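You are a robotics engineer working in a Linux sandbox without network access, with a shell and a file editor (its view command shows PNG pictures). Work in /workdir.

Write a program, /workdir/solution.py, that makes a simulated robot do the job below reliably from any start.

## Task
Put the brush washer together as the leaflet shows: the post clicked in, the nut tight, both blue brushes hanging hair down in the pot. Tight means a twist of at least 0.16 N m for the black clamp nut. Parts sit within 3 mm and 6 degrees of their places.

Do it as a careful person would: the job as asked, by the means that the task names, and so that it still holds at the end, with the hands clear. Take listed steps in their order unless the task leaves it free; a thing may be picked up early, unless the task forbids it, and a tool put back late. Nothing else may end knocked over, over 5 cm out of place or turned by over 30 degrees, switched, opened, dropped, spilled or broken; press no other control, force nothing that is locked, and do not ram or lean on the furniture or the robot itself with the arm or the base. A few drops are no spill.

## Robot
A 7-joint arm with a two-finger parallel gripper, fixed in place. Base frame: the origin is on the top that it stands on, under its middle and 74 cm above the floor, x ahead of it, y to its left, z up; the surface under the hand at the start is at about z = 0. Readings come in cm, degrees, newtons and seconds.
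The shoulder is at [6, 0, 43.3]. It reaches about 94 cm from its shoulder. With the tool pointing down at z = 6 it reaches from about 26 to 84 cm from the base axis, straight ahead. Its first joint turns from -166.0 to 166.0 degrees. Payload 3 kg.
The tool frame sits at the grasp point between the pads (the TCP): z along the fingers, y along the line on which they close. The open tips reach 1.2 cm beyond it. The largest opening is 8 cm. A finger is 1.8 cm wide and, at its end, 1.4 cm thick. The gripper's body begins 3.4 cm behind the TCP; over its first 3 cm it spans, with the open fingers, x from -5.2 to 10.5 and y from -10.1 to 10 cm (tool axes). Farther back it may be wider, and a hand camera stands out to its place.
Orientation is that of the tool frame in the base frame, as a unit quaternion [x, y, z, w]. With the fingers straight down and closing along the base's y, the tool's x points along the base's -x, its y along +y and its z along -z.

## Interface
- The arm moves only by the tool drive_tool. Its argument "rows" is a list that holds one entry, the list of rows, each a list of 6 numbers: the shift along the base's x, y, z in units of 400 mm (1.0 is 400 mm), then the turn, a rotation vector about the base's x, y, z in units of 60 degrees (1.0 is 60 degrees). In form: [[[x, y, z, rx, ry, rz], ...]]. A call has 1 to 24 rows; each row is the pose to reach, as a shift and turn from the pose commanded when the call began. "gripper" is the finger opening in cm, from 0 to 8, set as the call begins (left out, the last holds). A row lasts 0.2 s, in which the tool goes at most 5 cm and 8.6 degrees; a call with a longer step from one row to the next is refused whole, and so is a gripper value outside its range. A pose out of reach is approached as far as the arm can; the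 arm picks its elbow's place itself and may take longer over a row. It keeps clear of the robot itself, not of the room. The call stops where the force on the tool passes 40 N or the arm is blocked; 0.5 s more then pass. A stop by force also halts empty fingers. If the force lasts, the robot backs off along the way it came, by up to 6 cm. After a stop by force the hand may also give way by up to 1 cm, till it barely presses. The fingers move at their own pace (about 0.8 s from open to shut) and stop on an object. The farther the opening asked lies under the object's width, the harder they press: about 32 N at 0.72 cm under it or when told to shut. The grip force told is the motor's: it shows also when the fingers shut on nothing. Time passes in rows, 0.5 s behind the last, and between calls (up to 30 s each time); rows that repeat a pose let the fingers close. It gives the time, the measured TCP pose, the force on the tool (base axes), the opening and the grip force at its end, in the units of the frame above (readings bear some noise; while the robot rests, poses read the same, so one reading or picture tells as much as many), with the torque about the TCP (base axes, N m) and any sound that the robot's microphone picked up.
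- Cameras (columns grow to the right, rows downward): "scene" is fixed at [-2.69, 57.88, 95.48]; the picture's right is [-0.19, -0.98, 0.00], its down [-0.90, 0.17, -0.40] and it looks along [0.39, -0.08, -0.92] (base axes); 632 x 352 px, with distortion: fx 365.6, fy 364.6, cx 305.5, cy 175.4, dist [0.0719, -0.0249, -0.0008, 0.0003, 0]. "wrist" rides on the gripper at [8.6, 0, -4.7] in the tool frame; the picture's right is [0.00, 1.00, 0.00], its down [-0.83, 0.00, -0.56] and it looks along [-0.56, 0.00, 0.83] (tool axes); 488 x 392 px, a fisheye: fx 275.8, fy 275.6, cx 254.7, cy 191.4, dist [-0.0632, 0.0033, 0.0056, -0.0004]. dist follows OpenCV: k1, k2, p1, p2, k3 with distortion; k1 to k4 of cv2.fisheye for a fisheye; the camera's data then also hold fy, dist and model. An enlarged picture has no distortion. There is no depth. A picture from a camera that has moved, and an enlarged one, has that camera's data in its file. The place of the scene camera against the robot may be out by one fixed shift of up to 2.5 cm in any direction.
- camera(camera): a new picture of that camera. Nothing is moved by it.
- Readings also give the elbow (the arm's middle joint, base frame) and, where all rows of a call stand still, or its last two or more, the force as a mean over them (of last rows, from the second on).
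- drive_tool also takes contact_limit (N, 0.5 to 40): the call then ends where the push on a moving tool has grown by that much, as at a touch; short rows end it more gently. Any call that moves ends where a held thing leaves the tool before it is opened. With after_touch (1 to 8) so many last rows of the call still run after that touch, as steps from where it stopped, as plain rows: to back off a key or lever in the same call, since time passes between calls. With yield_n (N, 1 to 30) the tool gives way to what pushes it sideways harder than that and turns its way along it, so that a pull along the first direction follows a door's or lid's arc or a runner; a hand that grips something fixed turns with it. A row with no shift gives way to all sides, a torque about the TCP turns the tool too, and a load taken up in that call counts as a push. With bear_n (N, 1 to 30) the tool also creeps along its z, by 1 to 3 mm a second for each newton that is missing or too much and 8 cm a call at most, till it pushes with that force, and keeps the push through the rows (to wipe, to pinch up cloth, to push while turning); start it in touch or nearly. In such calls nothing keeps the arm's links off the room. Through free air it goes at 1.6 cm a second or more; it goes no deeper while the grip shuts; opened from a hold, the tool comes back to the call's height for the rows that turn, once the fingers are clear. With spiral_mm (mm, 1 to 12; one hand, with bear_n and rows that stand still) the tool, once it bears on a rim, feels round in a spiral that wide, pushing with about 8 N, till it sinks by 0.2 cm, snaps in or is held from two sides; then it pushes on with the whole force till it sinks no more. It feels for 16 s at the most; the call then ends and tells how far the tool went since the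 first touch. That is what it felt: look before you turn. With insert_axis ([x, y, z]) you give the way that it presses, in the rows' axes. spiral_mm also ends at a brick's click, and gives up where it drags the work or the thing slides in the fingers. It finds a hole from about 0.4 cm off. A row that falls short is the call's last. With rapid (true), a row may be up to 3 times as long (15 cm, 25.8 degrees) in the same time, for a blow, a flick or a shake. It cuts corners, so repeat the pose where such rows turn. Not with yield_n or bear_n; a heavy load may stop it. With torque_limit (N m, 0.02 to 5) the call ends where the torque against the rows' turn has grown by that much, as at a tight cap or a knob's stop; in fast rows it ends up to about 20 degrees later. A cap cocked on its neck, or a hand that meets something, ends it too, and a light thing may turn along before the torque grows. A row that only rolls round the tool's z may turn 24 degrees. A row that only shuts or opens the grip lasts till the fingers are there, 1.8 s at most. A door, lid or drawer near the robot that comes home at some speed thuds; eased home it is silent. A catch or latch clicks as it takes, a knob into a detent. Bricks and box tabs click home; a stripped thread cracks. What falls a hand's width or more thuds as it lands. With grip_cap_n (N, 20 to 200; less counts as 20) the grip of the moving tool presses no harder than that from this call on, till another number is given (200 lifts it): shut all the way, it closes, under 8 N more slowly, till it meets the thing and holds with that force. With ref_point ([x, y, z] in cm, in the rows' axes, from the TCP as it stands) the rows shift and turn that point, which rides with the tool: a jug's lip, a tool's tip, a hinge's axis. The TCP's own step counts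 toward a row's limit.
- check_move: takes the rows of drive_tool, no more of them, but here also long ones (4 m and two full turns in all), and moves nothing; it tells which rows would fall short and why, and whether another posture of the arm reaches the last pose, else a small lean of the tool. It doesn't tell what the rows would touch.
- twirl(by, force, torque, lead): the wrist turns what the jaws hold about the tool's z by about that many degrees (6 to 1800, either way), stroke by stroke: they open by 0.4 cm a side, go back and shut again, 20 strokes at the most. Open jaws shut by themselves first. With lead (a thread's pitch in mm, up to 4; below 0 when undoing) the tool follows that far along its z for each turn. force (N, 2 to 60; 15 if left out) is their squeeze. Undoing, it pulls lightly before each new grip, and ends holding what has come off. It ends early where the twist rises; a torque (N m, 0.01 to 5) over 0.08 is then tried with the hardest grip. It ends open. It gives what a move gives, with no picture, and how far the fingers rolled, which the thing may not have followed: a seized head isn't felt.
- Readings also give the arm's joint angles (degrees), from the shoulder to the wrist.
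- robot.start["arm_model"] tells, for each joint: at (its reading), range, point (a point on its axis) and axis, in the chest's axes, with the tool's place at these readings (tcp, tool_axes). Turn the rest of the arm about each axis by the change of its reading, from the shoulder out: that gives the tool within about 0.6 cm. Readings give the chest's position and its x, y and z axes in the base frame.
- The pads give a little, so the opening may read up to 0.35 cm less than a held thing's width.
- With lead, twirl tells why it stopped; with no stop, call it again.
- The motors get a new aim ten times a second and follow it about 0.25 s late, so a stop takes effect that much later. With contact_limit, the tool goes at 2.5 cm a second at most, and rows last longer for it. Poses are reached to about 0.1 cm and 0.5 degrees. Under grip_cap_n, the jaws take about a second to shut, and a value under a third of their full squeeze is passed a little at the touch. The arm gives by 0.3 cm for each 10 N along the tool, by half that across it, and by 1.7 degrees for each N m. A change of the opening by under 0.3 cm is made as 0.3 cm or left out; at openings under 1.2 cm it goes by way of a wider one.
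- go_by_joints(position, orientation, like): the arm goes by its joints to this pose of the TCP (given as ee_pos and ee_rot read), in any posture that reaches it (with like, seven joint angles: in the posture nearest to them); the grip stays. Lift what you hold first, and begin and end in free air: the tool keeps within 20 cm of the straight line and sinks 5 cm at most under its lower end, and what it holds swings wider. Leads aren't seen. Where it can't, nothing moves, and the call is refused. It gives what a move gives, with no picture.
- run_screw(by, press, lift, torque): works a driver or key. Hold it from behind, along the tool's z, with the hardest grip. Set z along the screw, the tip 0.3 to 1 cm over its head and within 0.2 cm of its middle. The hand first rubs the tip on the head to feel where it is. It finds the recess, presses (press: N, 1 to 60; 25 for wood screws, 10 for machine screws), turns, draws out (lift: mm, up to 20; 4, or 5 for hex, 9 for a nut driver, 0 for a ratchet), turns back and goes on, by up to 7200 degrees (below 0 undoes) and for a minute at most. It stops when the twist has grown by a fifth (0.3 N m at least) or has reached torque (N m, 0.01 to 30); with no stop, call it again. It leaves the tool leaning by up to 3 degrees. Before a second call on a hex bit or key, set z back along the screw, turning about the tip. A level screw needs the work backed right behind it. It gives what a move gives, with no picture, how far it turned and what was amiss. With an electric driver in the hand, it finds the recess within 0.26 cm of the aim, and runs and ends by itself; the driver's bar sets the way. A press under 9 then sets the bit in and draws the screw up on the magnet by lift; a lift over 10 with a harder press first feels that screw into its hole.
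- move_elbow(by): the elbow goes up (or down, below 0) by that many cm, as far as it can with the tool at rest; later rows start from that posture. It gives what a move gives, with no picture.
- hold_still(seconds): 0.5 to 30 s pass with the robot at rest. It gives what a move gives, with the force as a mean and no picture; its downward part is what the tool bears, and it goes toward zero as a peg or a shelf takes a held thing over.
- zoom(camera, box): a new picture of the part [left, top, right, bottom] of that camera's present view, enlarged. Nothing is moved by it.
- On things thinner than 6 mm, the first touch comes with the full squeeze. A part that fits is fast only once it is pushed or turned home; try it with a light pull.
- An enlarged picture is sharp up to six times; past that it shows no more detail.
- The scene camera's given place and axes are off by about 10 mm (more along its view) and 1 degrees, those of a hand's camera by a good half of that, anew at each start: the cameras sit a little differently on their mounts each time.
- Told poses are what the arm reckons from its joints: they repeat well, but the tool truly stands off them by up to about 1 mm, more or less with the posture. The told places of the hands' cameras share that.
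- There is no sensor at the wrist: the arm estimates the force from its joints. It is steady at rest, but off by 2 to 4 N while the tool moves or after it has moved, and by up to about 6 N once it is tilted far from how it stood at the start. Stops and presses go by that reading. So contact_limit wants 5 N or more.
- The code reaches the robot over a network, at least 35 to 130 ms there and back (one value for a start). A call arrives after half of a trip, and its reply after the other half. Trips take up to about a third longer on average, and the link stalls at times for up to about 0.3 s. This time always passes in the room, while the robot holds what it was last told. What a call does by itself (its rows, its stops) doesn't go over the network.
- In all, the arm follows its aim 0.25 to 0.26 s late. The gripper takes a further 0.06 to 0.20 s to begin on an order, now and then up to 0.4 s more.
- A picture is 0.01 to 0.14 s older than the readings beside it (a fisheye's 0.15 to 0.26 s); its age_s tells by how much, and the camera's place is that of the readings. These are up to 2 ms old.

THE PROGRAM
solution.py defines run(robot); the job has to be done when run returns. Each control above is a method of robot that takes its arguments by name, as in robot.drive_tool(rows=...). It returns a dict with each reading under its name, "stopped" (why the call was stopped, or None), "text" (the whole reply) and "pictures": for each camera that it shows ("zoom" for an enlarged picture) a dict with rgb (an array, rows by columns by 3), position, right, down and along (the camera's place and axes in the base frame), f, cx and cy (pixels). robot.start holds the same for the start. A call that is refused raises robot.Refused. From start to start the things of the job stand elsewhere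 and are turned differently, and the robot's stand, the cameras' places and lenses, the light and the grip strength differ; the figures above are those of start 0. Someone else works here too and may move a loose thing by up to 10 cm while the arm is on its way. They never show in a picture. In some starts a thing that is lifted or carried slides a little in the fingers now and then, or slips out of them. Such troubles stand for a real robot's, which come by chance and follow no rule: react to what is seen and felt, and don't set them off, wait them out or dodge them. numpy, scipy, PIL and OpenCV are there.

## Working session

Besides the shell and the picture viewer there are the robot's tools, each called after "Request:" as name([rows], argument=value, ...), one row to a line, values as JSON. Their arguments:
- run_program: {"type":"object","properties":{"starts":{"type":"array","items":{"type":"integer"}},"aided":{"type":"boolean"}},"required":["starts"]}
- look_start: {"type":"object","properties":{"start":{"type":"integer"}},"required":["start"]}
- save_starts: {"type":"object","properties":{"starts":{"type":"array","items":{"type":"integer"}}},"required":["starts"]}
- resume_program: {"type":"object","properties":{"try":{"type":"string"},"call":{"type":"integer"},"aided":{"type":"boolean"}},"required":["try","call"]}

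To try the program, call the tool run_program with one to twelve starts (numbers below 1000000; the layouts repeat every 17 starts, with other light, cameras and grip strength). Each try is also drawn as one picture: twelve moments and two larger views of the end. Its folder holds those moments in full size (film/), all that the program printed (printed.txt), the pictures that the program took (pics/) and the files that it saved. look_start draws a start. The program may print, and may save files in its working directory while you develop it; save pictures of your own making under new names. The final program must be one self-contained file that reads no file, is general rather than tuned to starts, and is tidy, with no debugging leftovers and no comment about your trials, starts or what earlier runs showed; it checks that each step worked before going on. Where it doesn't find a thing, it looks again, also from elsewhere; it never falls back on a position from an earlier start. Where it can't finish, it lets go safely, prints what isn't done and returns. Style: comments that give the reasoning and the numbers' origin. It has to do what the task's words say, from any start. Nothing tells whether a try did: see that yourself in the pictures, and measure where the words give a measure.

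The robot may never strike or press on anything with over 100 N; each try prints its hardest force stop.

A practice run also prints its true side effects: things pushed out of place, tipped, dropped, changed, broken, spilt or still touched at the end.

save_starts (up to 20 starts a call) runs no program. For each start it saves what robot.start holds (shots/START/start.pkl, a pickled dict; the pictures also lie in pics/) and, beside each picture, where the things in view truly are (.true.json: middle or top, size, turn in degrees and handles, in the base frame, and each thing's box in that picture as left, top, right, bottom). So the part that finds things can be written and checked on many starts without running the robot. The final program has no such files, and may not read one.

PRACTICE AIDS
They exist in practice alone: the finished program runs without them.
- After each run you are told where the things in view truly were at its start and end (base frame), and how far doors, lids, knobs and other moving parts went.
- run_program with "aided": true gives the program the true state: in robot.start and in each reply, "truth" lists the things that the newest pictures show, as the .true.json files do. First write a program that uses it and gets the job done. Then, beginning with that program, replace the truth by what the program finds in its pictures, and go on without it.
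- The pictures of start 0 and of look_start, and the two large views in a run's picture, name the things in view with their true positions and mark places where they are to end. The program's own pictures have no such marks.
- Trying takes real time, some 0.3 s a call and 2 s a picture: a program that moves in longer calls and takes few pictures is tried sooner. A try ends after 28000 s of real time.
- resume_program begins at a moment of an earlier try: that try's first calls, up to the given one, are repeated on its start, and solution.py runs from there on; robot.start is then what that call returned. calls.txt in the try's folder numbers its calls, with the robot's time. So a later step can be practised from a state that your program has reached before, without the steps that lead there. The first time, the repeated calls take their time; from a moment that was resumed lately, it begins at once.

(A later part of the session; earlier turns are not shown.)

```bash
cd /workdir; cat src/40_see.py src/45_find.py src/50_eye.py
```

```text
# ---------------------------------------------------------------- pictures

def nudge(x):
    """The small change of pose given as a shift and a rotation vector."""
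    return shift(*x[:3]) @ turn(*x[3:6])


def hand_solids(width):
    """What the hand hides from its own camera, in the tool frame: pads, their holders and the body."""
    fingers = [box(half_x, (outer - inner) / 2, back, front, y=side * (width + inner + outer) / 2)
               for side in (-1, 1)
               for half_x, inner, outer, back, front in ((1.0, -0.05, 1.5, -1.3, 1.3), (1.1, 0.5, 3.0, -3.4, -0.6))]
    return fingers + [box(1.5, 10.2, -12, -3.55)]


def colours_of(rgb):
    """Maps, 0 to 1, of how well each pixel has the colours of the parts.  The bare table counts as white."""
    rgb = cv2.GaussianBlur(rgb.astype(np.float32), (0, 0), 0.7)
    least = rgb.min(2)
    low, high = np.percentile(least, (70, 95))
    red, green, blue = np.moveaxis(rgb / np.maximum(rgb[(least >= low) & (least <= high)].mean(0), 1), 2, 0)
    light = (red + green + blue) / 3 + 0.02
    warm, yellow = (red - green) / light, (green - blue) / light

    def ramp(values, none, full):
        return np.clip((values - none) / (full - none), 0, 1)

    # The limits lie between what the parts, and the floor and furniture, showed under many lights.
    return {"green": ramp(warm, -0.02, -0.15) * ramp(yellow, -0.25, -0.1), "red": ramp(warm, 0.35, 0.7),
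            "blue": ramp(yellow, -0.1, -0.35), "wood": ramp(yellow, 0.1, 0.17) * ramp(warm, 0.6, 0.35) * (warm > 0),
            "black": ramp(light, 0.6, 0.35) * ramp(np.hypot(warm, yellow), 0.4, 0.2),
            "brown": ramp(warm, 0.08, 0.25), "grey": ramp(np.hypot(warm, yellow), 0.25, 0.12)}


class View:
    """A picture of the hand camera, with the tool's pose and what the hand hid at that time."""

    def __init__(self, picture, tool, mount, width):
        self.picture, self.tool, self.mount, self.width = picture, tool, mount, width
        self.size = np.array(picture["rgb"].shape[1::-1])
        self.fisheye = "dist" in picture     # an enlargement has no distortion
        self.hand = hand_solids(width)

    @cached_property
    def image(self):
        # The square root evens out the grain between dark and bright.
        return cv2.GaussianBlur(np.sqrt(self.picture["rgb"].astype(np.float32) / 255), (0, 0), 0.7)

    @cached_property
    def colours(self):
        return colours_of(self.picture["rgb"])

    @property
    def camera(self):
        return self.tool @ self.mount

    def project(self, points):
        """Pixels of points in the camera's frame."""
        lens = self.picture
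        if not self.fisheye:
            return lens["f"] * points[..., :2] / np.maximum(points[..., 2:], 0.1) + (lens["cx"], lens["cy"])
        side = np.hypot(points[..., 0], points[..., 1]) + 1e-9
        angle = np.arctan2(side, points[..., 2])
        bent = angle * np.polyval([*lens["dist"][::-1], 1], angle ** 2) / side
        # The fisheye counts from the corner of its first pixel, the arrays from that pixel's middle.
        return points[..., :2] * bent[..., None] * (lens["f"], lens["fy"]) + (lens["cx"] - 0.5, lens["cy"] - 0.5)

    def pixels(self, points):
        return self.project(carry(inverse(self.camera), points))

    def covers(self, pixels):
        """Whether pixels lie in the picture, and off the fisheye's dark corners."""
        inside = ((pixels > 3) & (pixels < self.size - 4)).all(-1)
        if self.fisheye:
            inside &= np.linalg.norm(pixels - (self.picture["cx"], self.picture["cy"]), axis=-1) < FISHEYE_RIM
        return inside

    def shows(self, points, things):
        """Whether points are in the picture and not behind the hand or one of the things."""
        seen = self.covers(self.pixels(points))
        screens = [(self.tool, self.hand)] + [(pose, bodies(name)) for name, pose in things.items()]
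        for pose, solids in screens:
            back = inverse(pose)
            local, eye = carry(back, points), carry(back, self.camera[:3, 3])
            for solid in solids:
                seen &= ~solid.hides(local, eye)
        return seen

    def open_to(self, things):
        """The map of a fisheye's pixels that neither the hand nor one of the things covers."""
        lens = self.picture
        columns, rows = (np.linspace(1, side - 2, side // 3) for side in self.size)
        bent = (np.stack(np.meshgrid(columns, rows), -1).reshape(-1, 2) - (lens["cx"], lens["cy"])) / lens["f"]
        angle = wanted = np.linalg.norm(bent, axis=1, keepdims=True)
        for _ in range(6):
            angle = wanted / np.polyval([*lens["dist"][::-1], 1], angle ** 2)
        far = carry(self.camera, 300 * np.c_[np.sin(angle) * unit(bent), np.cos(angle)])
        mask = self.shows(far, things).reshape(len(rows), len(columns)).astype(np.uint8)
        return cv2.erode(cv2.resize(mask, tuple(self.size), interpolation=cv2.INTER_NEAREST), np.ones((5, 5)))

    def edge_map(self, blur):
        """For each pixel the edge near it, as a vector of twice its angle, about 1 long if it is clear."""
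        down, right = (slope - cv2.GaussianBlur(slope, (0, 0), 4) for slope in np.gradient(self.image, axis=(0, 1)))
        xx, xy, yy = (right * right).sum(2), (right * down).sum(2), (down * down).sum(2)
        doubled = np.stack([xx - yy, 2 * xy], -1) / (xx + yy + FAINT ** 2)[..., None]
        return cv2.GaussianBlur(doubled, (0, 0), blur) * np.hypot(1, 0.6 * blur)

    def outline(self, name, pose, things, spacing=None):
        """The edges of a thing that should show: points and directions, in its own frame."""
        eye = carry(inverse(pose), self.camera[:3, 3])
        spacing = spacing or 5 * np.linalg.norm(eye) / self.picture["f"]      # five pixels
        points, ways = (np.concatenate(each) for each in
                        zip(*(solid.edges(eye, spacing) for solid in SOLIDS[kind(name)])))
        seen = self.shows(carry(pose, points), {**things, name: pose})
        return points[seen], ways[seen]

    def across(self, points, ways):
        """Pixels of edge points given in the camera's frame, and the directions square to the edges."""
        pixels = self.project(points)
        return pixels, unit(self.project(points + 0.02 * ways) - pixels)[..., ::-1] * (-1, 1)

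    def seek(self, pixels, normals, reach):
        """Offsets along the normals to the best edge within reach pixels, and that edge's contrast."""
        steps = np.linspace(-1, 1, 25) * (reach + 1)
        stride = steps[1] - steps[0]
        spots = (pixels[:, None, None] + normals[:, None, None] * steps[:, None, None]
                 + normals[:, None, None, ::-1] * (-1, 1) * np.arange(-2, 3)[:, None]).astype(np.float32)
        spots = spots.reshape(len(pixels), -1, 2)
        profile = cv2.remap(self.image, spots, None, cv2.INTER_LINEAR, borderMode=cv2.BORDER_REPLICATE)
        profile = profile.reshape(len(pixels), len(steps), 5, 3).mean(2)
        slope = np.linalg.norm(np.gradient(profile, axis=1), axis=2) / min(stride, 1)
        before, here, after = slope[:, :-2], slope[:, 1:-1], slope[:, 2:]
        # Of several edges a near one is preferred, unless it is much fainter.
        merit = ((here >= before) & (here > after)) * here * np.exp(-2 * (steps[1:-1] / reach) ** 2)
        best = np.arange(len(pixels)), merit.argmax(1)
        fine = 0.5 * (before - after)[best] / np.minimum((before - 2 * here + after)[best], -1e-9)
        return steps[1:-1][best[1]] + stride * fine.clip(-1, 1), here[best] * (merit[best] > 0)


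FISHEYE_RIM = 255                        # pixels from the middle
CROWD = 25                               # edge points of one direction that count in full
FAINT = 0.012                            # an edge's least slope per pixel, about twice the grain's


def fit(views, place, spread, reach, things):
    """Finds the unknowns that lay the edges of things on those in the pictures.

    place(x, view) gives the things' poses by name, and the camera's pose.  The unknowns are expected
    within spread of zero, the edges within reach cm of where they then lie.  Also gives the share of
    the edges that were found."""
    spread = np.array(spread, float)
    x = np.zeros(len(spread))
    outlines = [{name: view.outline(name, pose, {**things, **poses}) for name, pose in poses.items()}
                for view in views for poses in [place(x, view)[0]]]
    used = [(view, outline) for view, outline in zip(views, outlines) if sum(len(p) for p, _ in outline.values()) > 5]
    if not used:
        return x, 0.0

    def seen(x, view, outline):
        poses, camera = place(x * spread, view)
        frames = {name: inverse(camera) @ pose for name, pose in poses.items()}
        return (np.concatenate([carry(frames[name], points) for name, (points, _) in outline.items()]),
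                np.concatenate([ways @ frames[name][:3, :3].T for name, (_, ways) in outline.items()]))

    for scale in reach * 0.62 ** np.arange(8):
        normal, pull, found, total = np.eye(len(x)), -x, 0, 0
        for view, outline in used:
            points, ways = seen(x, view, outline)
            pixels, normals = view.across(points, ways)
            per_cm = view.picture["f"] / np.median(np.linalg.norm(points, axis=1))
            span = max(scale * per_cm, 2.0)
            offsets, contrast = view.seek(pixels, normals, span)
            slopes = np.stack([((view.project(seen(x + 0.01 * step, view, outline)[0]) - pixels) * normals).sum(1)
                               for step in np.eye(len(x))], 1) / 0.01
            # Edges that run alike tell much the same, so those of a rare direction are worth more.
            worth = np.minimum(CROWD / ((normals @ normals.T) ** 32).sum(1), 1)
            # Neighbouring points err alike, so each counts as good to a pixel or to 0.2 mm only.
            error = max(1.0, 0.02 * per_cm, span / 3)
            weights = worth * np.clip(contrast / FAINT - 0.7, 0, 2) / 2 / (1 + (2 * offsets / error) ** 2) / error ** 2
            normal += slopes.T @ (slopes * weights[:, None])
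            pull += slopes.T @ (offsets * weights)
            found += worth @ ((contrast > FAINT) & (np.abs(offsets) < max(1.0, 0.03 * per_cm)))
            total += worth.sum()
        x = x + np.linalg.solve(normal, pull)
    # A handful of points proves little, however well they fit.
    return x * spread, found / (total + 10)


# ---------------------------------------------------------------- finding things

class Looks:
    """What a thing shows to an eye, in its own frame: edges, and spots of known colour."""

    def __init__(self, parts, eye, seen=None):
        """parts gives the poses of the thing's parts by name; seen tells which points nothing else hides."""
        def shown(points):
            hidden = [solid.hides(carry(inverse(pose), points), carry(inverse(pose), eye))
                      for name, pose in parts.items() for solid in bodies(name)]
            return ~np.any(hidden + [np.zeros(len(points), bool) if seen is None else ~seen(points)], 0)

        points, ways, self.spots = [], [], []
        for name, pose in parts.items():
            for solid in SOLIDS[kind(name)]:
                edge, way = solid.edges(carry(inverse(pose), eye), 0.4)
                keep = shown(carry(pose, edge))
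                points.append(carry(pose, edge[keep]))
                ways.append(way[keep] @ pose[:3, :3].T)
                if solid.colour and keep.any():
                    inward = edge[keep] + 0.4 * (edge[keep].mean(0) - edge[keep])
                    self.spots += [(solid.colour, spot) for spot in carry(pose, evenly(inward, 8))]
        self.points, self.ways = evenly(np.concatenate(points), 120), evenly(np.concatenate(ways), 120)


def pick_out(image, pixels):
    """The image's values at the pixels, and zero outside it."""
    flat = pixels.reshape(-1, 2).astype(np.float32)
    values = [cv2.remap(image, chunk[None], None, cv2.INTER_NEAREST)[0]
              for chunk in np.array_split(flat, len(flat) // 30000 + 1)]
    return np.concatenate(values).reshape(*pixels.shape[:-1], *image.shape[2:])


class Scene:
    """Wide pictures, less what the hand and the screens hide in them.

    If an earlier scene is given, only what is new since then counts."""

    def __init__(self, views, screens, earlier=None):
        self.screens, self.earlier = screens, earlier
        self.views = [(view, view.open_to(screens)) for view in views if view.fisheye]

    @cached_property
    def bustle(self):
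        """For each picture a map, 0 to 1, of how busy it is with edges."""
        return [cv2.GaussianBlur(mask * np.linalg.norm(view.edge_map(0.8), axis=2), (0, 0), 2.5)
                for view, mask in self.views]

    def shade(self, points, maps, unseen=0.0):
        """For each point the mean of the maps, over the pictures that show it."""
        seen, total = np.zeros((2, *points.shape[:-1]))
        for (view, mask), values in zip(self.views, maps):
            pixels = view.pixels(points)
            seen += pick_out(mask, pixels)
            total += pick_out(mask * values, pixels)
        return np.where(seen > 0, total / np.maximum(seen, 1), unseen)

    def novelty(self, points):
        """How much busier it is at the points than it was: about 0.4 on a thing that has come to lie there."""
        return self.shade(points, self.bustle) - self.earlier.shade(points, self.earlier.bustle, 1.0)

    def likeness(self, looks, poses, grain, most=120):
        """For each pose, up to 1, how well the pictures show the thing there, give or take grain cm."""
        points, ways = (evenly(each, most).astype(np.float32) for each in (looks.points, looks.ways))
        spots = [looks.spots[i] for i in evenly(np.arange(len(looks.spots)), most // 2)]
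        edge, edge_seen, paint, paint_seen = np.zeros((4, len(poses)))
        for view, mask in self.views:
            frames = (inverse(view.camera) @ poses).astype(np.float32)
            turns, origins = frames[:, :3, :3].swapaxes(1, 2), frames[:, None, :3, 3]
            pixels, normals = view.across(points @ turns + origins, ways @ turns)
            blur = 0.4 * grain * view.picture["f"] / np.median(np.linalg.norm(origins, axis=2))
            doubled, seen = pick_out(view.edge_map(max(blur, 0.8)), pixels), pick_out(mask, pixels)
            x, y = np.moveaxis(normals, -1, 0)
            edge += (seen * (doubled[..., 0] * (x * x - y * y) + doubled[..., 1] * 2 * x * y).clip(-0.3, 1)).mean(1)
            edge_seen += seen.mean(1)
            for colour, spot in spots:
                pixel = view.project(spot @ turns + origins[:, 0])
                seen = pick_out(mask, pixel) / len(spots)
                paint += seen * pick_out(view.colours[colour], pixel)
                paint_seen += seen
        # What only a part of one picture bears out counts for less than what several agree on.
        scores = edge.clip(0) / (edge_seen + 0.3) * (paint / (paint_seen + 0.1) if spots else 1)
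        if self.earlier:
            points = evenly(points, most // 3) @ poses[:, :3, :3].swapaxes(1, 2) + poses[:, None, :3, 3]
            scores *= np.clip(self.novelty(points).clip(0).mean(1) / 0.3, 0, 1)
        return scores

    def polish(self, looks, poses, grain, spread, axes=np.eye(3)):
        """The likeliest pose, and its likeness, in an ever finer random search round the given ones.

        spread tells how far to search along and about each of the axes."""
        random = np.random.default_rng(0)
        for scale in (1, 0.4, 0.16):
            poses = np.resize(poses[:100], (1500, 4, 4))
            moves = random.normal(size=(1500, 6)) * spread * scale
            moves[:100] = 0
            poses[:, :3, 3] += moves[:, :3] @ axes.T
            poses[:, :3, :3] = Rotation.from_rotvec(moves[:, 3:] @ axes.T, degrees=True).as_matrix() @ poses[:, :3, :3]
            scores = self.likeness(looks, poses, grain * np.sqrt(scale))
            poses = poses[np.argsort(-scores)]
        return poses[0], scores.max()

    def search(self, parts, resting, world, middle, reach, grain=0.5):
        """The likeliest pose, and its likeness, of a thing on the table within reach of a middle.

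        resting is its pose on a table at height 0, but for where it stands and how it is turned."""
        looks = Looks(parts, carry(inverse(resting), 60 * UP))
        spins = not set(parts) <= set(ROUND) or abs(resting[2, 2]) < 0.99
        # Only where the pictures show the colour of its first spot can that spot be.
        colour, anchor = looks.spots[0]
        anchor = carry(resting, anchor)
        steps = np.arange(-reach, reach + grain, grain)
        places = np.stack(np.meshgrid(middle[0] + steps, middle[1] + steps, anchor[2] + world.table), -1).reshape(-1, 3)
        places = places[self.shade(places, [view.colours[colour] for view, _ in self.views]) > 0.3]
        places = places[world.distance(places, {"table", "unknown"} | (set(world) - set(self.screens))) > 0.4]
        if not len(places):
            return None, 0.0
        radius = np.linalg.norm((carry(resting, looks.points) - anchor)[:, :2], axis=1).mean()
        yaws = np.linspace(0, 360, int(2 * np.pi * radius / grain) if spins else 1, endpoint=False)
        turned = np.array([turn(z=yaw) @ shift(*-anchor) @ resting for yaw in yaws])
        if self.earlier:
            places = places[np.argsort(-self.novelty(places))[:60000 // len(yaws)]]
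        places = evenly(places, 200000 // len(yaws))
        poses = np.repeat(turned, len(places), 0)
        poses[:, :3, 3] += np.tile(places, (len(yaws), 1))
        poses = poses[np.argsort(-self.likeness(looks, poses, grain, 16))[:2500]]
        poses = poses[np.argsort(-self.likeness(looks, poses, grain))]
        return self.polish(looks, poses, grain, np.array([0.6, 0.6, 0, 0, 0, 35 * spins / radius]) * grain)

    def tumble(self, parts, pose):
        """The likeliest pose near a level one, for a thing that may lean on something."""
        looks = Looks(parts, carry(inverse(pose), pose[:3, 3] + 60 * UP))
        for grain in (1.0, 0.5):
            pose, _ = self.polish(looks, [pose], grain, np.array([1, 1, 1, 13, 13, 13]) * grain)
        return pose


def calibrate(views, foot, world):
    """The camera's true place on the hand, and the foot's pose, from pictures of the foot from many sides."""
    corners = np.c_[SOLIDS["foot"][0].corners, np.full(4, FOOT_TOP)]
    # The foot lies flat, on a table at height zero as far as the arm can tell; the camera is off by about 0.5 cm and 0.7 degrees.
    spread = np.array([2, 2, 0.04, 0.03, 0.03, 4, 0.5, 0.5, 0.5, 0.7, 0.7, 0.7])
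    sightings = []
    for view in views:
        pose, score = Scene([view], {}).search({"foot": ITSELF}, ITSELF, world, foot[:2, 3], 12)
        if score > 0.25 and pose[:3, 0] @ foot[:3, 0] > 0.95:
            x, _ = fit([view], lambda x, v: ({"foot": pose @ nudge(x)}, v.camera), [1, 1, 1, 1, 1, 2], 0.6, {})
            sightings.append((view, view.pixels(carry(pose @ nudge(x), corners))))

    def misses(x):
        pose, slip = foot @ nudge(x * spread), nudge((x * spread)[6:])
        return np.concatenate([x] + [(view.project(carry(inverse(view.camera @ slip) @ pose, corners)) - pixels).ravel()
                                     for view, pixels in sightings])

    # The foot tells how the camera is turned.  The finger pads, so much nearer, tell where it sits.
    of_pads = [copy.copy(view) for view in views]
    for view in of_pads:
        view.hand = []

    def place(x, view):
        pads = {f"pad {side}": view.tool @ np.diag([1, side, 1, 1]) @ shift(y=view.width / 2) for side in (1, -1)}
        return pads if view in of_pads else {"foot": foot @ nudge(x)}, view.camera @ slip @ nudge(x[6:])

    x = least_squares(misses, np.zeros(12), loss="soft_l1").x * spread
    foot, slip = foot @ nudge(x), nudge(x[6:])
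    for reach in (0.4, 0.2):
        x, share = fit(views + of_pads, place, spread, reach, {})
        foot, slip = foot @ nudge(x), slip @ nudge(x[6:])
    return views[0].mount @ slip, foot, share

# ---------------------------------------------------------------- the hand camera

def camera_pose(picture):
    pose = shift(*picture["position"])
    pose[:3, :3] = Rotation.from_matrix(np.c_[picture["right"], picture["down"], picture["along"]]).as_matrix()
    return pose


class Eye:
    """Takes pictures with the hand camera and measures things in them."""

    def __init__(self, robot, arm):
        self.robot, self.arm = robot, arm
        self.told = inverse(arm.pose) @ camera_pose(robot.start["pictures"]["wrist"])
        self.mount = self.told.copy()    # shared by all views, so that calibrating it corrects them all

    def look(self):
        # A picture is older than the readings, so the arm has to stand for a moment.
        self.arm.note(self.robot.hold_still(seconds=0.5))
        picture = self.robot.camera(camera="wrist")["pictures"]["wrist"]
        # The camera's axes are told with more digits than the tool's.
        tool = camera_pose(picture) @ inverse(self.told)
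        tool[:3, 3] = self.arm.pose[:3, 3]
        return View(picture, tool, self.mount, self.arm.width)

    def closer(self, view, parts, pose, things):
        """The view and, if the parts are small in it, an enlargement of them."""
        poses = {name: pose @ at for name, at in parts.items()}
        pixels = np.concatenate([view.pixels(carry(at, view.outline(name, at, {**things, **poses})[0]))
                                 for name, at in poses.items()])
        if len(pixels) < 10:
            return [view]
        # Past six times an enlargement shows no more detail.
        half = max(np.ptp(pixels, axis=0).max() / 2 + 10, view.size[0] / 12)
        if half > 0.42 * view.size[1]:
            return [view]
        middle = np.clip((pixels.min(0) + pixels.max(0)) / 2, half, view.size - half)
        corners = np.r_[middle - half, middle + half].astype(int).tolist()
        picture = self.robot.zoom(camera="wrist", box=corners)["pictures"]["zoom"]
        return [view, View(picture, view.tool, self.mount, self.arm.width)]

    def would_see(self, tool, parts, things):
        """How many cm of the parts' edges a picture from that tool pose would show."""
        view = View(self.robot.start["pictures"]["wrist"], tool, self.mount, self.arm.width)
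        things = {**things, **parts, **self.arm.holding(tool)}
        return sum(len(view.outline(name, pose, things, 0.5)[0]) / 2 for name, pose in parts.items())

    def facing(self, point, yaw, lean, distance, off=15.0):
        """The tool pose from which the point is that far away, off degrees from the fingers' direction."""
        sight = distance * np.array([-np.sin(np.radians(off)), 0, np.cos(np.radians(off))])
        return shift(*point) @ fingers_down(yaw, lean) @ shift(*-(self.mount[:3, 3] + sight))


def nudges(x=(0,), y=(0,), z=(0,), about_y=(0,), about_z=(0,)):
    """All changes of pose that combine these shifts and turns."""
    return np.array([n for n in itertools.product(x, y, z, (0,), about_y, about_z) if any(n)], float)


def likelier(kept, rival):
    """Of two measurements the one that begins from the known pose, unless the other is clearly better."""
    return rival if rival[1] > kept[1] + 0.08 else kept


def measure(views, parts, pose, spread, things, frame=None, reach=0.3, rivals=(), enough=0.8):
    """The pose that fits the pictures best, and the share of its edges that they show.

    The spread is along and about the axes of the frame; if none is given, x points level away from
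    the last camera and z up.  An edge easily locks on to its neighbour, so a fit whose share is
    not enough is begun anew from each of the rival nudges."""
    if frame is None:
        x, y, _ = (pose - views[-1].camera)[:3, 3]
        frame = shift(*pose[:3, 3]) @ turn(z=np.degrees(np.arctan2(y, x)))

    def fitted(start):
        def moved(x):
            return frame @ nudge(start + x) @ inverse(frame) @ pose

        x, share = fit(views, lambda x, view: ({name: moved(x) @ at for name, at in parts.items()}, view.camera),
                       spread, reach, things)
        return moved(x), share

    kept = fitted(np.zeros(6))
    if kept[1] > enough or not len(rivals):
        return kept
    return likelier(kept, max(map(fitted, rivals), key=lambda rival: rival[1]))


NEARER_OR_FARTHER = nudges(x=(-0.6, -0.4, -0.2, 0.2, 0.4, 0.6))
```

```bash
cd /workdir; cat src/60_survey.py
```

```text
# ---------------------------------------------------------------- the survey

# The least likeness at which a thing counts as found from high up; the plainest things come first.
LIKENESS = {"hanger": 0.35, "block": 0.33, "brush 1": 0.15, "brush 2": 0.15, "pot": 0.35, "nut": 0.3, "sieve": 0.2}
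# A thing shows about 0.7 of its edges where it is, 0.4 a few mm off, and 0.1 where it is absent.
SURE, LIKELY, DOUBTFUL = 0.7, 0.55, 0.33
# How far a pose is expected to be off: of a thing that rests on something level, and of any other.
LEVEL, ASKEW = (0.2, 0.2, 0.04, 0.1, 0.1, 2), (0.2, 0.2, 0.2, 3, 3, 3)
LEFTMOST = 100.0                         # further round, the camera's pole is in the hand's way
IN_SIGHT = 20.0                          # so many cm of the washer's edges tell its place to about 1 mm


class Survey:
    """Finds the things on the table, and keeps the world up to date."""

    def __init__(self, arm, eye, world):
        self.arm, self.eye, self.world = arm, eye, world
        self.shoulder = arm.planner.shoulder
        self.mounted = {"foot": ITSELF}  # the assembled parts' poses in the foot's frame
        self.ground = []                 # points that are known to lie on the table
        self.at_first = None             # the scene from high up, before anything was touched

    # ---- from high up

    def azimuth(self, pose):
        x, y, _ = pose[:3, 3] - self.shoulder
        return np.degrees(np.arctan2(y, x))

    def high_up(self, azimuth):
        """The hand's pose near the robot from which its camera overlooks the table in that direction."""
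        return shift(*self.shoulder[:2], 50) @ turn(z=azimuth) @ shift(34) @ fingers_down(180, 15)

    def overlook(self, azimuth, *offsets):
        """Views from high up, in those of the directions that the arm can turn to."""
        views = []
        for direction in dict.fromkeys(min(azimuth + offset, LEFTMOST) for offset in offsets):
            if self.arm.go([self.high_up(direction)]) is not None:
                if self.arm.opening < WIDE_OPEN:
                    self.arm.grip(WIDE_OPEN)         # so that what lies straight ahead shows between the fingers
                views.append(self.eye.look())
        return views

    def begin(self):
        """Finds the foot, the leaflet and the wall, calibrates the camera, and then finds the parts."""
        arm, world = self.arm, self.world
        world["unknown"] = ITSELF
        if not arm.line(raised(arm.aim, max(45 - arm.aim[2, 3], 0))):
            raise Setback("the hand was stopped on its way up")
        views, ahead = [], self.azimuth(arm.pose)
        for offset in (0, 45, -45, 90, -90, 135, -135):
            views += self.overlook(ahead, offset)
            foot = self.find_foot(views, (0, 0), 100)
            if foot is not None:
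                break
        else:
            raise Setback("the foot was not found")
        ahead = self.azimuth(foot)
        views += self.overlook(ahead, 30, -30, 0)
        foot = self.find_foot(views, (0, 0), 100)
        if foot is None:
            raise Setback("the foot was not found again")
        self.set_foot(foot)
        for offset in (60, -60, 90, -90):
            if self.find_leaflet(views):
                break
            views += self.overlook(ahead, offset)
        self.at_first = Scene(views, {})

        top = carry(foot, FOOT_TOP * UP)
        for yaw, lean, distance in ((180, 0, 23), (270, -15, 24), (90, 0, 27), (0, 15, 25), (180, -20, 26)):
            stations = [self.eye.facing(top, ahead + yaw + more, lean, distance + back, max(15, lean + 10))
                        for more in (0, -20, 20, -40) for back in (0, 5)]
            if arm.go(stations) is not None:
                views.append(self.eye.look())
        mount, foot, share = calibrate(views, foot, world)
        say("calibrate", round(share, 2))
        if share < SURE:
            raise Setback("the camera could not be calibrated on the foot")
        self.eye.mount[:], world.table = mount, foot[2, 3]
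        self.set_foot(foot)
        self.find_leaflet(views)
        self.find_parts(views)
        self.ground = [np.r_[pose[:2, 3], world.table] for pose in world.but("robot", "leaflet").values()]

    def find_foot(self, views, middle, reach):
        screens = {name: self.world[name] for name in ("robot", "leaflet") if name in self.world}
        scene = Scene(views, screens | self.arm.carried)
        foot, score = scene.search(self.mounted, ITSELF, self.world, middle, reach, 1.0)
        return foot if score > 0.3 else None

    def find_leaflet(self, views):
        page, score = Scene(views, {}).search({"page": ITSELF}, PAGE_SLOPE, self.world, (0, 0), 130, 1.0)
        if score < 0.2:
            return False
        self.world["leaflet"] = page @ LEAFLET_OF_PAGE
        # The wall stands a hand's width behind the leaflet and meets the table in a dark line.
        stand, line = page @ inverse(PAGE_SLOPE), Looks({"skirting": ITSELF}, 60 * UP)
        wall, score = Scene(views, self.world.but()).polish(line, [stand @ shift(y=31)], 1.5,
                                                            np.array([0, 6, 0, 0, 0, 8]), stand[:3, :3])
        self.world["wall"] = wall if score > 0.25 else stand @ shift(y=24)
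        return True

    def find_parts(self, views):
        """Finds the parts that still lie as they were laid out; for missing ones it looks from further sides.

        Gives the likeliest pose of each, also of those that it doesn't believe in."""
        world, before, likeliest = self.world, dict(self.world), {}
        loose = [name for name in LIKENESS if name not in self.mounted]
        in_block = "post" not in self.mounted
        for offsets in ((15, -15), (50, -50), ()):
            for name in loose + ["post"] * in_block:
                world.pop(name, None)
            # Each thing found hides its pixels from the searches that follow.
            for name in loose:
                resting = ON_REST if kind(name) == "brush" else ITSELF
                pose, score = Scene(views, world.but()).search({name: ITSELF}, resting, world, world["foot"][:2, 3], 60)
                if pose is None:
                    continue
                likeliest[name] = pose
                # What shows where it stood before needs less proof.
                stayed = any(kind(other) == kind(name) and gap(pose, at) < 1 for other, at in before.items())
                if score > LIKENESS[name] / (1 + stayed):
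                    world[name] = pose
                    if name == "block" and in_block:
                        world["post"] = raised(pose, BLOCK_TOP)
            if all(name in world for name in loose):
                break
            views = views + self.overlook(self.azimuth(world["foot"]), *offsets)
        if "rest" not in world and "brush 1" in world and "brush 2" in world:
            middle = (world["brush 1"] + world["brush 2"])[:3] @ (0, 0, 0.3, 0.5)
            world["rest"] = shift(*middle[:2], world.table) @ turn(z=heading(world["brush 1"]))
        world.pop("unknown", None)
        return likeliest

    # ---- the washer, which is light and shifts when it is touched

    def washer_at(self, foot):
        return {name: foot @ at for name, at in self.mounted.items()}

    def set_foot(self, foot):
        self.world.update(self.washer_at(foot))

    def on_washer(self, pose):
        return bool(SOLIDS["foot"][0].beside(carry(inverse(self.world["foot"]), pose[:3, 3])) < 0)

    def landmarks(self):
        """What the washer is measured by: the foot, and the hanger once that is clamped to it."""
        return {name: self.mounted[name] for name in ("foot", "hanger")[:1 + ("nut" in self.mounted)]}

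    def washer_in_sight(self, tool):
        return self.eye.would_see(tool, {name: self.world[name] for name in self.landmarks()}, self.world.but())

    def track(self, views):
        """Measures the washer anew; False if the pictures don't show it."""
        world, parts = self.world, self.landmarks()

        def measured(foot):
            things = world.but() | self.washer_at(foot) | self.arm.carried
            # Its edges lie a little differently in each light, which a small freedom in height takes up.
            return measure(views, parts, foot, (0.15, 0.15, 0.05, 1e-3, 1e-3, 0.7),
                           {name: pose for name, pose in things.items() if name not in parts},
                           reach=0.5, rivals=nudges(x=(-0.3, 0, 0.3), about_z=(-3, 0, 3)))

        foot, share = measured(world["foot"])
        if share < LIKELY and (elsewhere := self.find_foot(views, world["foot"][:2, 3], 20)) is not None:
            foot, share = likelier((foot, share), measured(elsewhere))
        say("foot", round(share, 2), ps(inverse(world["foot"]) @ foot))
        # A small shift is believed only if it is well borne out.
        if share > (LIKELY if gap(foot, world["foot"]) < 1 else (LIKELY + DOUBTFUL) / 2):
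            self.set_foot(shift(*foot[:2, 3], world.table) @ turn(z=heading(foot)))
        return share > DOUBTFUL

    # ---- single parts, from near by

    def follow(self, parts, expected, views):
        """Measures things where they are expected or, if they don't show well there, where they were moved to."""
        others = self.world.but(*parts)

        def measured(pose):
            return measure(views, parts, pose, LEVEL, others, rivals=NEARER_OR_FARTHER)

        kept = measured(expected)
        if kept[1] > SURE:
            return kept
        resting = shift(*-expected[:2, 3], -self.world.table) @ expected
        found, _ = Scene(views, others).search(parts, resting, self.world, expected[:2, 3], 14)
        return kept if found is None else likelier(kept, measured(found))

    def walk_round(self, name):
        """Pictures of a part from three sides, if possible slanting by 35 degrees, which tells heights well."""
        pose, yaws, views = self.world[name], ANY_SPIN, []
        for _ in range(3):
            ways = list(itertools.product(yaws, (-20, 0), (24, 30)))
            choice = self.arm.go([self.eye.facing(middle_of(name, pose), *way) for way in ways],
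                                 [0.2 * lean + 0.1 * distance for _, lean, distance in ways])
            if choice is None:
                break
            views += self.eye.closer(self.eye.look(), {name: ITSELF}, pose, self.world.but(name))
            yaws = [yaw for yaw in yaws if np.cos(np.radians(yaw - ways[choice][0])) < 0.1]
        return views

    def lying_about(self, name, views, *areas):
        """The part's likeliest poses, lying any way on a thing, or on the table within the areas (middle, reach)."""
        world = self.world
        levels = [(Scene(views, world.but(name), self.at_first), 0.0, areas)]
        for support in world.but(name).keys() & SUPPORTS:
            height = carry(world[support], bodies(support)[0].top * UP)[2] - world.table
            levels.append((Scene(views, world.but(name, "foot", support), self.at_first), height,
                           [(world[support][:2, 3], 10)]))
        found = [scene.search({name: ITSELF}, raised(resting, height), world, *area)
                 for scene, height, areas in levels for area in areas for resting in rests(name)]
        return [pose for pose, score in sorted(found, key=lambda each: -each[1]) if score > 0.05]

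    def examine(self, name, guess, again=True):
        """Measures a part from all round the place where it is thought to be; gives the share of it that shows."""
        world, parts = self.world, {name: ITSELF}
        world[name], before = guess, world["foot"]
        views = self.walk_round(name)
        if not views:
            return 0.0
        if self.on_washer(guess) and self.track(views):
            guess = world["foot"] @ inverse(before) @ guess
        others = world.but(name)
        best = likelier(measure(views, parts, guess, LEVEL, others, rivals=nudges(x=(-0.4, 0, 0.4), y=(-0.4, 0, 0.4))),
                        measure(views, parts, guess, ASKEW, others, rivals=nudges(z=(0.35, 0.7))))
        say("try", name, round(best[1], 2), ps(inverse(guess) @ best[0]))
        if best[1] < LIKELY:
            for pose in [guess] + self.lying_about(name, views, (guess[:2, 3], 10))[:3]:
                leaning = Scene(views, world.but(name, *SUPPORTS)).tumble(parts, pose)
                best = likelier(best, likelier(measure(views, parts, pose, LEVEL, others),
                                               measure(views, parts, leaning, ASKEW, others)))
                say("try", name, round(best[1], 2), ps(inverse(guess) @ best[0]))
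        if name == "post" and tilt(best[0]) > 45:
            # Lying, it fits nearly as well end for end, or slid along itself.
            ends = ITSELF, shift(z=POST_SHOULDER) @ turn(y=180)
            best = max((measure(views, parts, best[0] @ end @ shift(z=slide), LEVEL, others)
                        for end in ends for slide in np.arange(-6, 6.1, 0.5)), key=lambda each: each[1])
        say("examine", name, round(best[1], 2), ps(inverse(guess) @ best[0]))
        world[name] = best[0]
        # What was only glimpsed at the side of the pictures is walked round in its turn.
        if again and best[1] > DOUBTFUL and apart(name, best[0], guess) > 5:
            return self.examine(name, best[0], again=False)
        return best[1]

    def locate(self, name, last, seat):
        """Looks the table over anew, and then closely at each place where the part may have ended up."""
        world = self.world
        near_seat, known = self.on_washer(last), world.get(name)
        # Each time from slightly other sides, since the fingers hide a piece of each picture.
        aside = self.arm.planner.random.uniform(-12, 12)
        views = self.overlook(self.azimuth(last) + aside, 10, -10)
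        views += self.overlook(self.azimuth(world["foot"]) + aside, 30, 0, -30)
        if not views or not self.track(views):
            raise Setback("the washer was not found again")
        laid_out = self.find_parts(views).get(name)
        fallen = self.lying_about(name, views, (last[:2, 3], 25), (world["foot"][:2, 3], 60))
        guesses = [world["foot"] @ seat if near_seat else None, known, world.get(name), *fallen, laid_out]
        guesses = [guess for guess in guesses if guess is not None]
        best = None, (LIKELY + DOUBTFUL) / 2
        for i, guess in enumerate(guesses):
            if best[1] < LIKELY and all(apart(name, guess, earlier) > 3 for earlier in guesses[:i]):
                share = self.examine(name, guess)
                best = max(best, (world[name], share), key=lambda each: each[1])
        world.pop(name, None)
        if best[0] is None:
            raise Setback(f"the {name} was not found")
        world[name] = best[0]
```

```bash
cd /workdir; sed -n 1,290p src/70_job.py
```

```text
# ---------------------------------------------------------------- handling the parts

class Handling(NamedTuple):
    """How a kind of part is gripped and set in."""
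    # Where the TCP goes (x and z in the part's frame), and the width that the fingers read there.
    # The first spot serves to mount the part, the others only to move it to a handier place.
    spots: tuple
    spins: tuple                         # turns of the hand about the part's axis that grip it alike
    leans: tuple                         # and its leans about the closing line; large ones serve a fallen part
    opening: float                       # of the fingers, before and after the grip
    entry: float                         # how far above its seat it first meets the other parts
    slack: float                         # how far above its seat it may come to a stop once it is in
    catch: float                         # how far beside its seat it still finds its way in
    swing: float                         # how far it is apt to swing in the fingers between two looks
    sides: tuple = (0.0,)                # how far beside the spot the fingers close


def leans_to(most, step=15):
    return tuple(range(-most, most + 1, step))


HANDLING = {
    # The pot is wider than the fingers open, so it is taken by its wall.
    "pot": Handling(((0, 4.2, 0.4), (0, 5.9, 0.45)), ANY_SPIN, leans_to(45), opening=3.0,
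                    entry=0.8, slack=0.4, catch=0.15, swing=2, sides=(3.98, -3.98)),
    "sieve": Handling(((0, 6.1, 1.3),), ANY_SPIN, leans_to(140, 14), opening=3.0,
                      entry=5.8, slack=0.5, catch=0.2, swing=2),
    "post": Handling(((0, 9.25, 1.6), (0, 5.0, 1.6), (0, 1.0, 1.6)), (0, 90, 180, 270), leans_to(135), opening=4.0,
                     entry=1.4, slack=0.6, catch=0.2, swing=2),
    # The hanger's sides are parallel at its wide end only, far from its centre of weight.
    "hanger": Handling(((7.95, 1.0, 6.35),), (0, 180), leans_to(30, 10), opening=WIDE_OPEN,
                       entry=2.0, slack=0.4, catch=0.1, swing=8),
    # The nut slides over the stud's end till its thread bears, about 0.7 above its seat.
    "nut": Handling(((0, 1.55, 2.7), (0, 0.6, 2.7)), ANY_SPIN, leans_to(180), opening=5.0,
                    entry=1.1, slack=0.92, catch=0.11, swing=1),
    # A brush is taken across its collar; the hand then lies nearly level when the brush hangs.
    "brush": Handling(((0, 1.6, 1.25), (0, 4.5, 0.65), (0, -2.5, 0.65), (0, 7.4, 0.4)), tuple(range(0, 360, 15)),
                      (75, 82, 90, 105, -65, -75, -90, -105), opening=3.0, entry=8.5, slack=0.8, catch=0.2, swing=4),
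}
ORDER = ("pot", "sieve", "post", "hanger", "nut", "brush 1", "brush 2")
GROUND = ("table", "rest")               # what the fingers come close to as they take a part
FITTINGS = ("foot", "pot", "sieve", "post", "hanger", "block")       # and what it meets as it is set in
STANDOFF = 9.0                           # the hand looks at a part from this far back
HOVER = 3.0                              # a carried part clears what it is to enter by this much
TOUCH = 7.0                              # a touch, clear of the 4 N that the force errs by in motion
TWIST = 0.3                              # N m: the 0.16 asked for, and the 0.12 that the reading errs by
ATTEMPTS = 10                            # for each part
# Till the nut clamps it, the hanger droops as far as the play of its square hole lets it.
DROOP = shift(0.8) @ turn(y=6) @ shift(-0.8)
# Spots on a honeycomb, from the middle outwards; each point between them is within 1 of one.
PROBES = sorted(((1.5 * (a + b / 2), 1.3 * b) for a in range(-2, 3) for b in range(-2, 3) if abs(a + b) < 3),
                key=lambda spot: np.hypot(*spot))


class Job:
    def __init__(self, robot):
        self.robot, self.world = robot, World()
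        self.planner = Planner(robot.start, self.world)
        self.arm = Arm(robot, self.planner)
        self.eye = Eye(robot, self.arm)
        self.survey = Survey(self.arm, self.eye, self.world)
        self.mounted = self.survey.mounted
        self.set_in = set()              # the parts that the hand has set in their seats, and fastened if need be
        self.missing = {}                # where each part that is being looked for was last known to be
        self.origin = None               # where the held part was taken from
        self.width = 0.0                 # what the fingers should read on it
        self.bias = ITSELF               # what the pictures err by on the held part, in the tool frame
        self.shown = 0.0                 # the share of its edges that showed when it was gripped
        self.hold_seen = True            # whether the last picture showed how it lies in the fingers

    # ---- planning

    def seat(self, name):
        """The part's place in the foot's frame."""
        if kind(name) != "brush":
            return SEAT[name]
        holes = [self.mounted["hanger"] @ shift(x, y, HANGER_TOP) for x, y in HOLES]
        holes = [at for at in holes if all(gap(at, other) > 2 for other in self.mounted.values())]
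        # The hole farther from the robot is filled first, while no other brush stands in the way.
        return max(holes, key=lambda at: gap(self.world["foot"] @ at, shift(*self.planner.shoulder)))

    def seats(self, name):
        """The seat, in all the turns that the part fits it in."""
        spins = (0,) if name == "hanger" else HANDLING[kind(name)].spins
        return [self.seat(name) @ turn(z=spin) for spin in spins]

    def free_spot(self, name):
        """A spot of the table with room for the part, between the places where things first stood."""
        ground = self.survey.ground
        spots = np.array([a + (b - a) * part for a in ground for b in ground for part in (0.25, 0.5)])
        room = self.world.distance(spots, ("table", name))
        # The arm is most at ease about 50 cm from its shoulder.
        ease = np.minimum(room, 14) - 0.3 * np.abs(np.linalg.norm((spots - self.planner.shoulder)[:, :2], axis=1) - 50)
        return shift(*spots[ease.argmax()])

    def grips(self, name, spot):
        """The tool poses that would grip the part at that spot, from above and clear of what it lies on."""
        how, world, pose = HANDLING[kind(name)], self.world, self.world[name]
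        tips = [(x, y, FINGER_REACH) for x in (-FINGER_HALF, FINGER_HALF) for y in (-spot[2] / 2, spot[2] / 2)]
        tools = [pose @ shift(spot[0], 0, spot[1]) @ turn(z=spin) @ shift(y=side) @ fingers_down(0, lean)
                 for spin in how.spins for side in how.sides for lean in how.leans]
        # Only a brush that hangs in the washer is taken with the hand level.
        flattest = 0.3 if kind(name) == "brush" and tilt(pose) < 30 else -0.6
        tools = [tool for tool in tools if tool[2, 2] < flattest and abs(tool[2, 1]) < 0.3]
        # The fingertips stay 0.15 above the table, the floor of the brushes' rest, the foot and the block.
        floor = world.table + REST_FLOOR * (kind(name) == "brush" and pose[2, 3] > world.table + 1.2)
        rises = [0.15 - min(ends[:, 2].min() - floor, world.distance(ends, world.keys() - {"foot", "block"}).min())
                 for tool in tools for ends in [carry(tool, tips)]]
        return [raised(tool, max(rise, 0)) for tool, rise in zip(tools, rises) if rise < FINGER_REACH]

    def ways_in(self, name, hold, places, joints):
        """Rates the hand's moves above each of the places, down to it and back from it.

        Gives the cost, index and first posture of the best."""
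        how, goals = HANDLING[kind(name)], places @ inverse(hold)
        # The fingers have to open sideways.
        level = np.flatnonzero(np.abs(goals[:, 2, 1]) < np.abs(goals[:, 2, 1]).min() + 0.1)
        ways = [[raised(goal, how.entry + HOVER), goal, backed(goal, STANDOFF)] for goal in goals[level]]
        costs, postures = self.planner.rate(ways, joints, how.opening, GROUND + FITTINGS, load_of({name: hold}))
        return costs.min(), level[costs.argmin()], postures[costs.argmin()]

    def plan(self, name, places, spot):
        """The tool pose, posture and width that best serve both to take the part and to set it in a place."""
        how, world = HANDLING[kind(name)], self.world
        tools = self.grips(name, spot)
        if not tools:
            return None
        costs, postures = self.planner.rate([[backed(tool, STANDOFF), tool, raised(tool, how.entry + HOVER)]
                                             for tool in tools], self.arm.joints, how.opening, (name, *GROUND))
        costs += [8 * (1 + tool[2, 2]) + 5 * abs(tool[2, 1]) for tool in tools]      # upright is best
        pose, options = world.pop(name), []
        for i in np.argsort(costs)[:np.isfinite(costs).sum()]:
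            cost = self.ways_in(name, inverse(tools[i]) @ pose, places, postures[i])[0]
            if np.isfinite(cost):
                options.append((costs[i] + cost, i))
            if len(options) == 10:
                break
        world[name] = pose
        say("plan", name, [round(float(c), 1) for c, _ in sorted(options)[:1]], [ps(inverse(pose) @ tools[i]) for _, i in sorted(options)[:1]])
        return (tools[min(options)[1]], postures[min(options)[1]], spot[2]) if options else None

    # ---- watching

    def sight(self, name):
        """Measures a part from the standoff; gives what it was measured by, and the pictures."""
        world, expected = self.world, self.world[name]
        # The bright steel of the post hardly shows against the table; the block that it stands in does.
        in_block = name == "post" and "block" in world and gap(expected, raised(world["block"], BLOCK_TOP)) < 0.8
        parts = {"block": shift(z=-BLOCK_TOP), name: ITSELF} if in_block else {name: ITSELF}
        views = self.eye.closer(self.eye.look(), parts, expected, world.but(*parts))
        pose, share = self.survey.follow(parts, expected, views)
        say("sight", name, round(share, 2), ps(inverse(expected) @ pose))
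        if share < DOUBTFUL:
            raise Setback(f"the {name} is not where it was")
        world.update({part: pose @ at for part, at in parts.items()})
        if gap(pose, expected) > 2 or pose[:3, 0] @ expected[:3, 0] < 0.98:
            raise Setback(f"the {name} has moved")
        return parts, views

    def hold_in(self, view):
        """The held part as it should show, in the tool frame, and the sharpest picture of it."""
        parts = {name: self.bias @ hold for name, hold in self.arm.held.items()}
        return parts, self.eye.closer(view, parts, view.tool, self.world.but())[-1:]

    def learn_bias(self, view):
        """Before the gripped part is lifted, whatever else the picture shows of it is the picture's error."""
        self.bias = ITSELF
        parts, views = self.hold_in(view)
        pose, self.shown = measure(views, parts, view.tool, (0.1, 0.1, 0.1, 0.5, 0.7, 0.7), self.world.but(),
                                   view.tool, 0.2)
        self.bias = inverse(view.tool) @ pose
        say("bias", round(self.shown, 2), ps(self.bias))

    def check_hold(self, view):
        """Corrects the held part's pose if it has moved in the fingers by more than the pictures err."""
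        (name, hold), = self.arm.held.items()
        (parts, views), tool, swing = self.hold_in(view), view.tool, HANDLING[kind(name)].swing
        # The fingers let it slide downwards and swing about their closing line.  A part that lay
        # on its side is turned over in the air, so that it may have slid another way before.
        frame = tool @ turn(y=np.degrees(np.arctan2(-tool[2, 0], -tool[2, 2])))
        sideways, swing = ((0, -0.35, 0.35), max(swing, 4)) if tilt(self.origin) > 45 else ((0,), swing)
        points = load_of({name: ITSELF})[:, :3]
        farthest = carry(tool @ hold, points)[:, 2].max() - tool[2, 3] + FINGER_REACH
        rivals = nudges(x=sideways, z=np.arange(0, max(farthest, 0.4), 0.35),
                        about_y=np.arange(-(swing // 4), swing // 4 + 1) * 4)
        pose, share = measure(views, parts, tool, (0.02 + 0.4 * max(sideways), 0.03, 0.2, 0.4, swing / 3, 0.4),
                              self.world.but(), frame, 0.2, rivals, enough=max(0.9 * self.shown, LIKELY - 0.1))
        seen = inverse(self.bias) @ inverse(tool) @ pose @ parts[name]
        say("hold", name, round(self.shown, 2), round(share, 2), self.arm.width, ps(seen @ inverse(hold)))
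        moved = np.linalg.norm(carry(seen, points) - carry(hold, points), axis=1).max()
        # In its true pose it shows 0.8 or more of what it did at first, in a wrong one about half.
        self.hold_seen = share > 0.65 * self.shown
        if moved > 0.15 and self.hold_seen and share > DOUBTFUL:
            say("slip", name, ps(seen @ inverse(hold)))
            self.arm.held[name] = seen

    def well_gripped(self):
        """False if the fingers are on a thinner or thicker piece than was meant, or the part has swung far."""
        return abs(self.arm.width - self.width) < 0.25 and self.hold_seen

    def observe(self):
        """Checks the hold and, if enough of it is in sight, the washer's place."""
        world, view, foot = self.world, self.eye.look(), self.world["foot"]
        self.check_hold(view)
        if not self.hold_seen:
            raise Setback("the part has turned in the fingers")
        if self.survey.washer_in_sight(view.tool) > IN_SIGHT:
            parts = self.survey.landmarks()
            found = self.survey.track(self.eye.closer(view, parts, foot, world.but(*parts) | self.arm.carried))
            if not found or gap(world["foot"], foot) > 1.5:
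                raise Setback("the washer is not where it was")

    def is_in(self, name, place, tolerance):
        """Whether the held part has come down into the place."""
        x, y, z = (self.arm.carried[name] - place)[:3, 3]
        say("miss", name, round(np.hypot(x, y), 2), round(z, 2))
        return np.hypot(x, y) < tolerance and -0.5 < z < HANDLING[kind(name)].slack

    def sits(self, name):
        """Whether the part, as last measured, is in its seat, with a margin to the 3 mm and 6 degrees asked for."""
        place = self.world["foot"] @ self.seat(name) @ (DROOP if name == "hanger" else ITSELF)
        # Only the sieve is free to stand off its middle; the others, once in, can't be far from it.
        return (name in self.set_in and tilt(inverse(place) @ self.world[name]) < 4.5
                and gap(place, self.world[name]) < (0.22 if name == "sieve" else 0.35))

    # ---- taking

    def take(self, name, tool, posture, width):
        how, arm, world = HANDLING[kind(name)], self.arm, self.world
        grip = inverse(world[name]) @ tool
        arm.grip(how.opening)
        arm.travel(backed(tool, STANDOFF), posture)
        parts, views = self.sight(name)
        tool = world[name] @ grip
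        if not (arm.line(backed(tool, 5), contact_limit=TOUCH) and arm.line(backed(tool, 0.4), 0.4, contact_limit=TOUCH)):
            raise Setback(f"the hand met something on its way to the {name}")
        # A second look from so much nearer tells depth from place, and shows that the part is still there.
        others = world.but(*parts)
        near = self.eye.closer(self.eye.look(), parts, world[name], others)
        pose, share = measure(views + near, parts, world[name], LEVEL, others, rivals=NEARER_OR_FARTHER)
        still = measure(near, parts, pose, (0.03,) * 6, others, reach=0.05)[1]
        say("near", name, round(share, 2), round(still, 2), ps(inverse(world[name]) @ pose))
        if min(share, still) < DOUBTFUL:
            raise Setback(f"the {name} is not between the fingers")
        world[name] = pose
        arm.aim = arm.pose
        if not arm.line(pose @ grip, 0.15, rest=1, contact_limit=TOUCH):
            arm.line(backed(arm.pose, 0.1))
        # Closing, the fingers centre the part between them and square it; the rest stays as it was.
        x, _, z = (inverse(arm.pose) @ pose @ grip)[:3, 3]
        arm.grip(0)
        self.width, self.hold_seen = width, True
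        say("width", name, arm.width, arm.force)
        if not self.well_gripped():
            raise Setback(f"the fingers closed to {arm.width:.1f} cm on the {name}")
        self.origin = world.pop(name)
        arm.held = {name: shift(x, 0, z) @ inverse(grip)}
        self.learn_bias(self.eye.look())

    def lift(self, name):
        """Lifts the held part straight up into free air, and further if it slides down in the fingers."""
        arm = self.arm
        for height in (HANDLING[kind(name)].entry + HOVER, HOVER):
            if self.world.distance(carry(arm.pose, arm.load[:, :3])).min() > HOVER / 2:
                return
            if not arm.line(raised(arm.aim, height), 0.8):
                raise Setback(f"the {name} is caught on something")
            self.check_hold(self.eye.look())

    def fetch(self, name):
        """Grips the part so that it can be mounted; if no grip serves, it is first laid down more handily."""
        if name not in self.world:
            raise Setback(f"the {name} was not found")
        how = HANDLING[kind(name)]
        for _ in range(3):
            if plan := self.plan(name, self.world["foot"] @ self.seats(name), how.spots[0]):
                return self.take(name, *plan)
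            free = self.free_spot(name)
            for resting, spot in itertools.product(rests(name), how.spots):
                places = [free @ turn(z=yaw) @ resting @ turn(z=spin)
                          for yaw in ANY_SPIN for spin in (how.spins if tilt(resting) > 1 else (0,))]
                if plan := self.plan(name, places, spot):
                    self.take(name, *plan)
                    self.set_aside(name, places)
                    break
            else:
                break
        raise Setback(f"the {name} can't be gripped where it is")

    # ---- setting down
```

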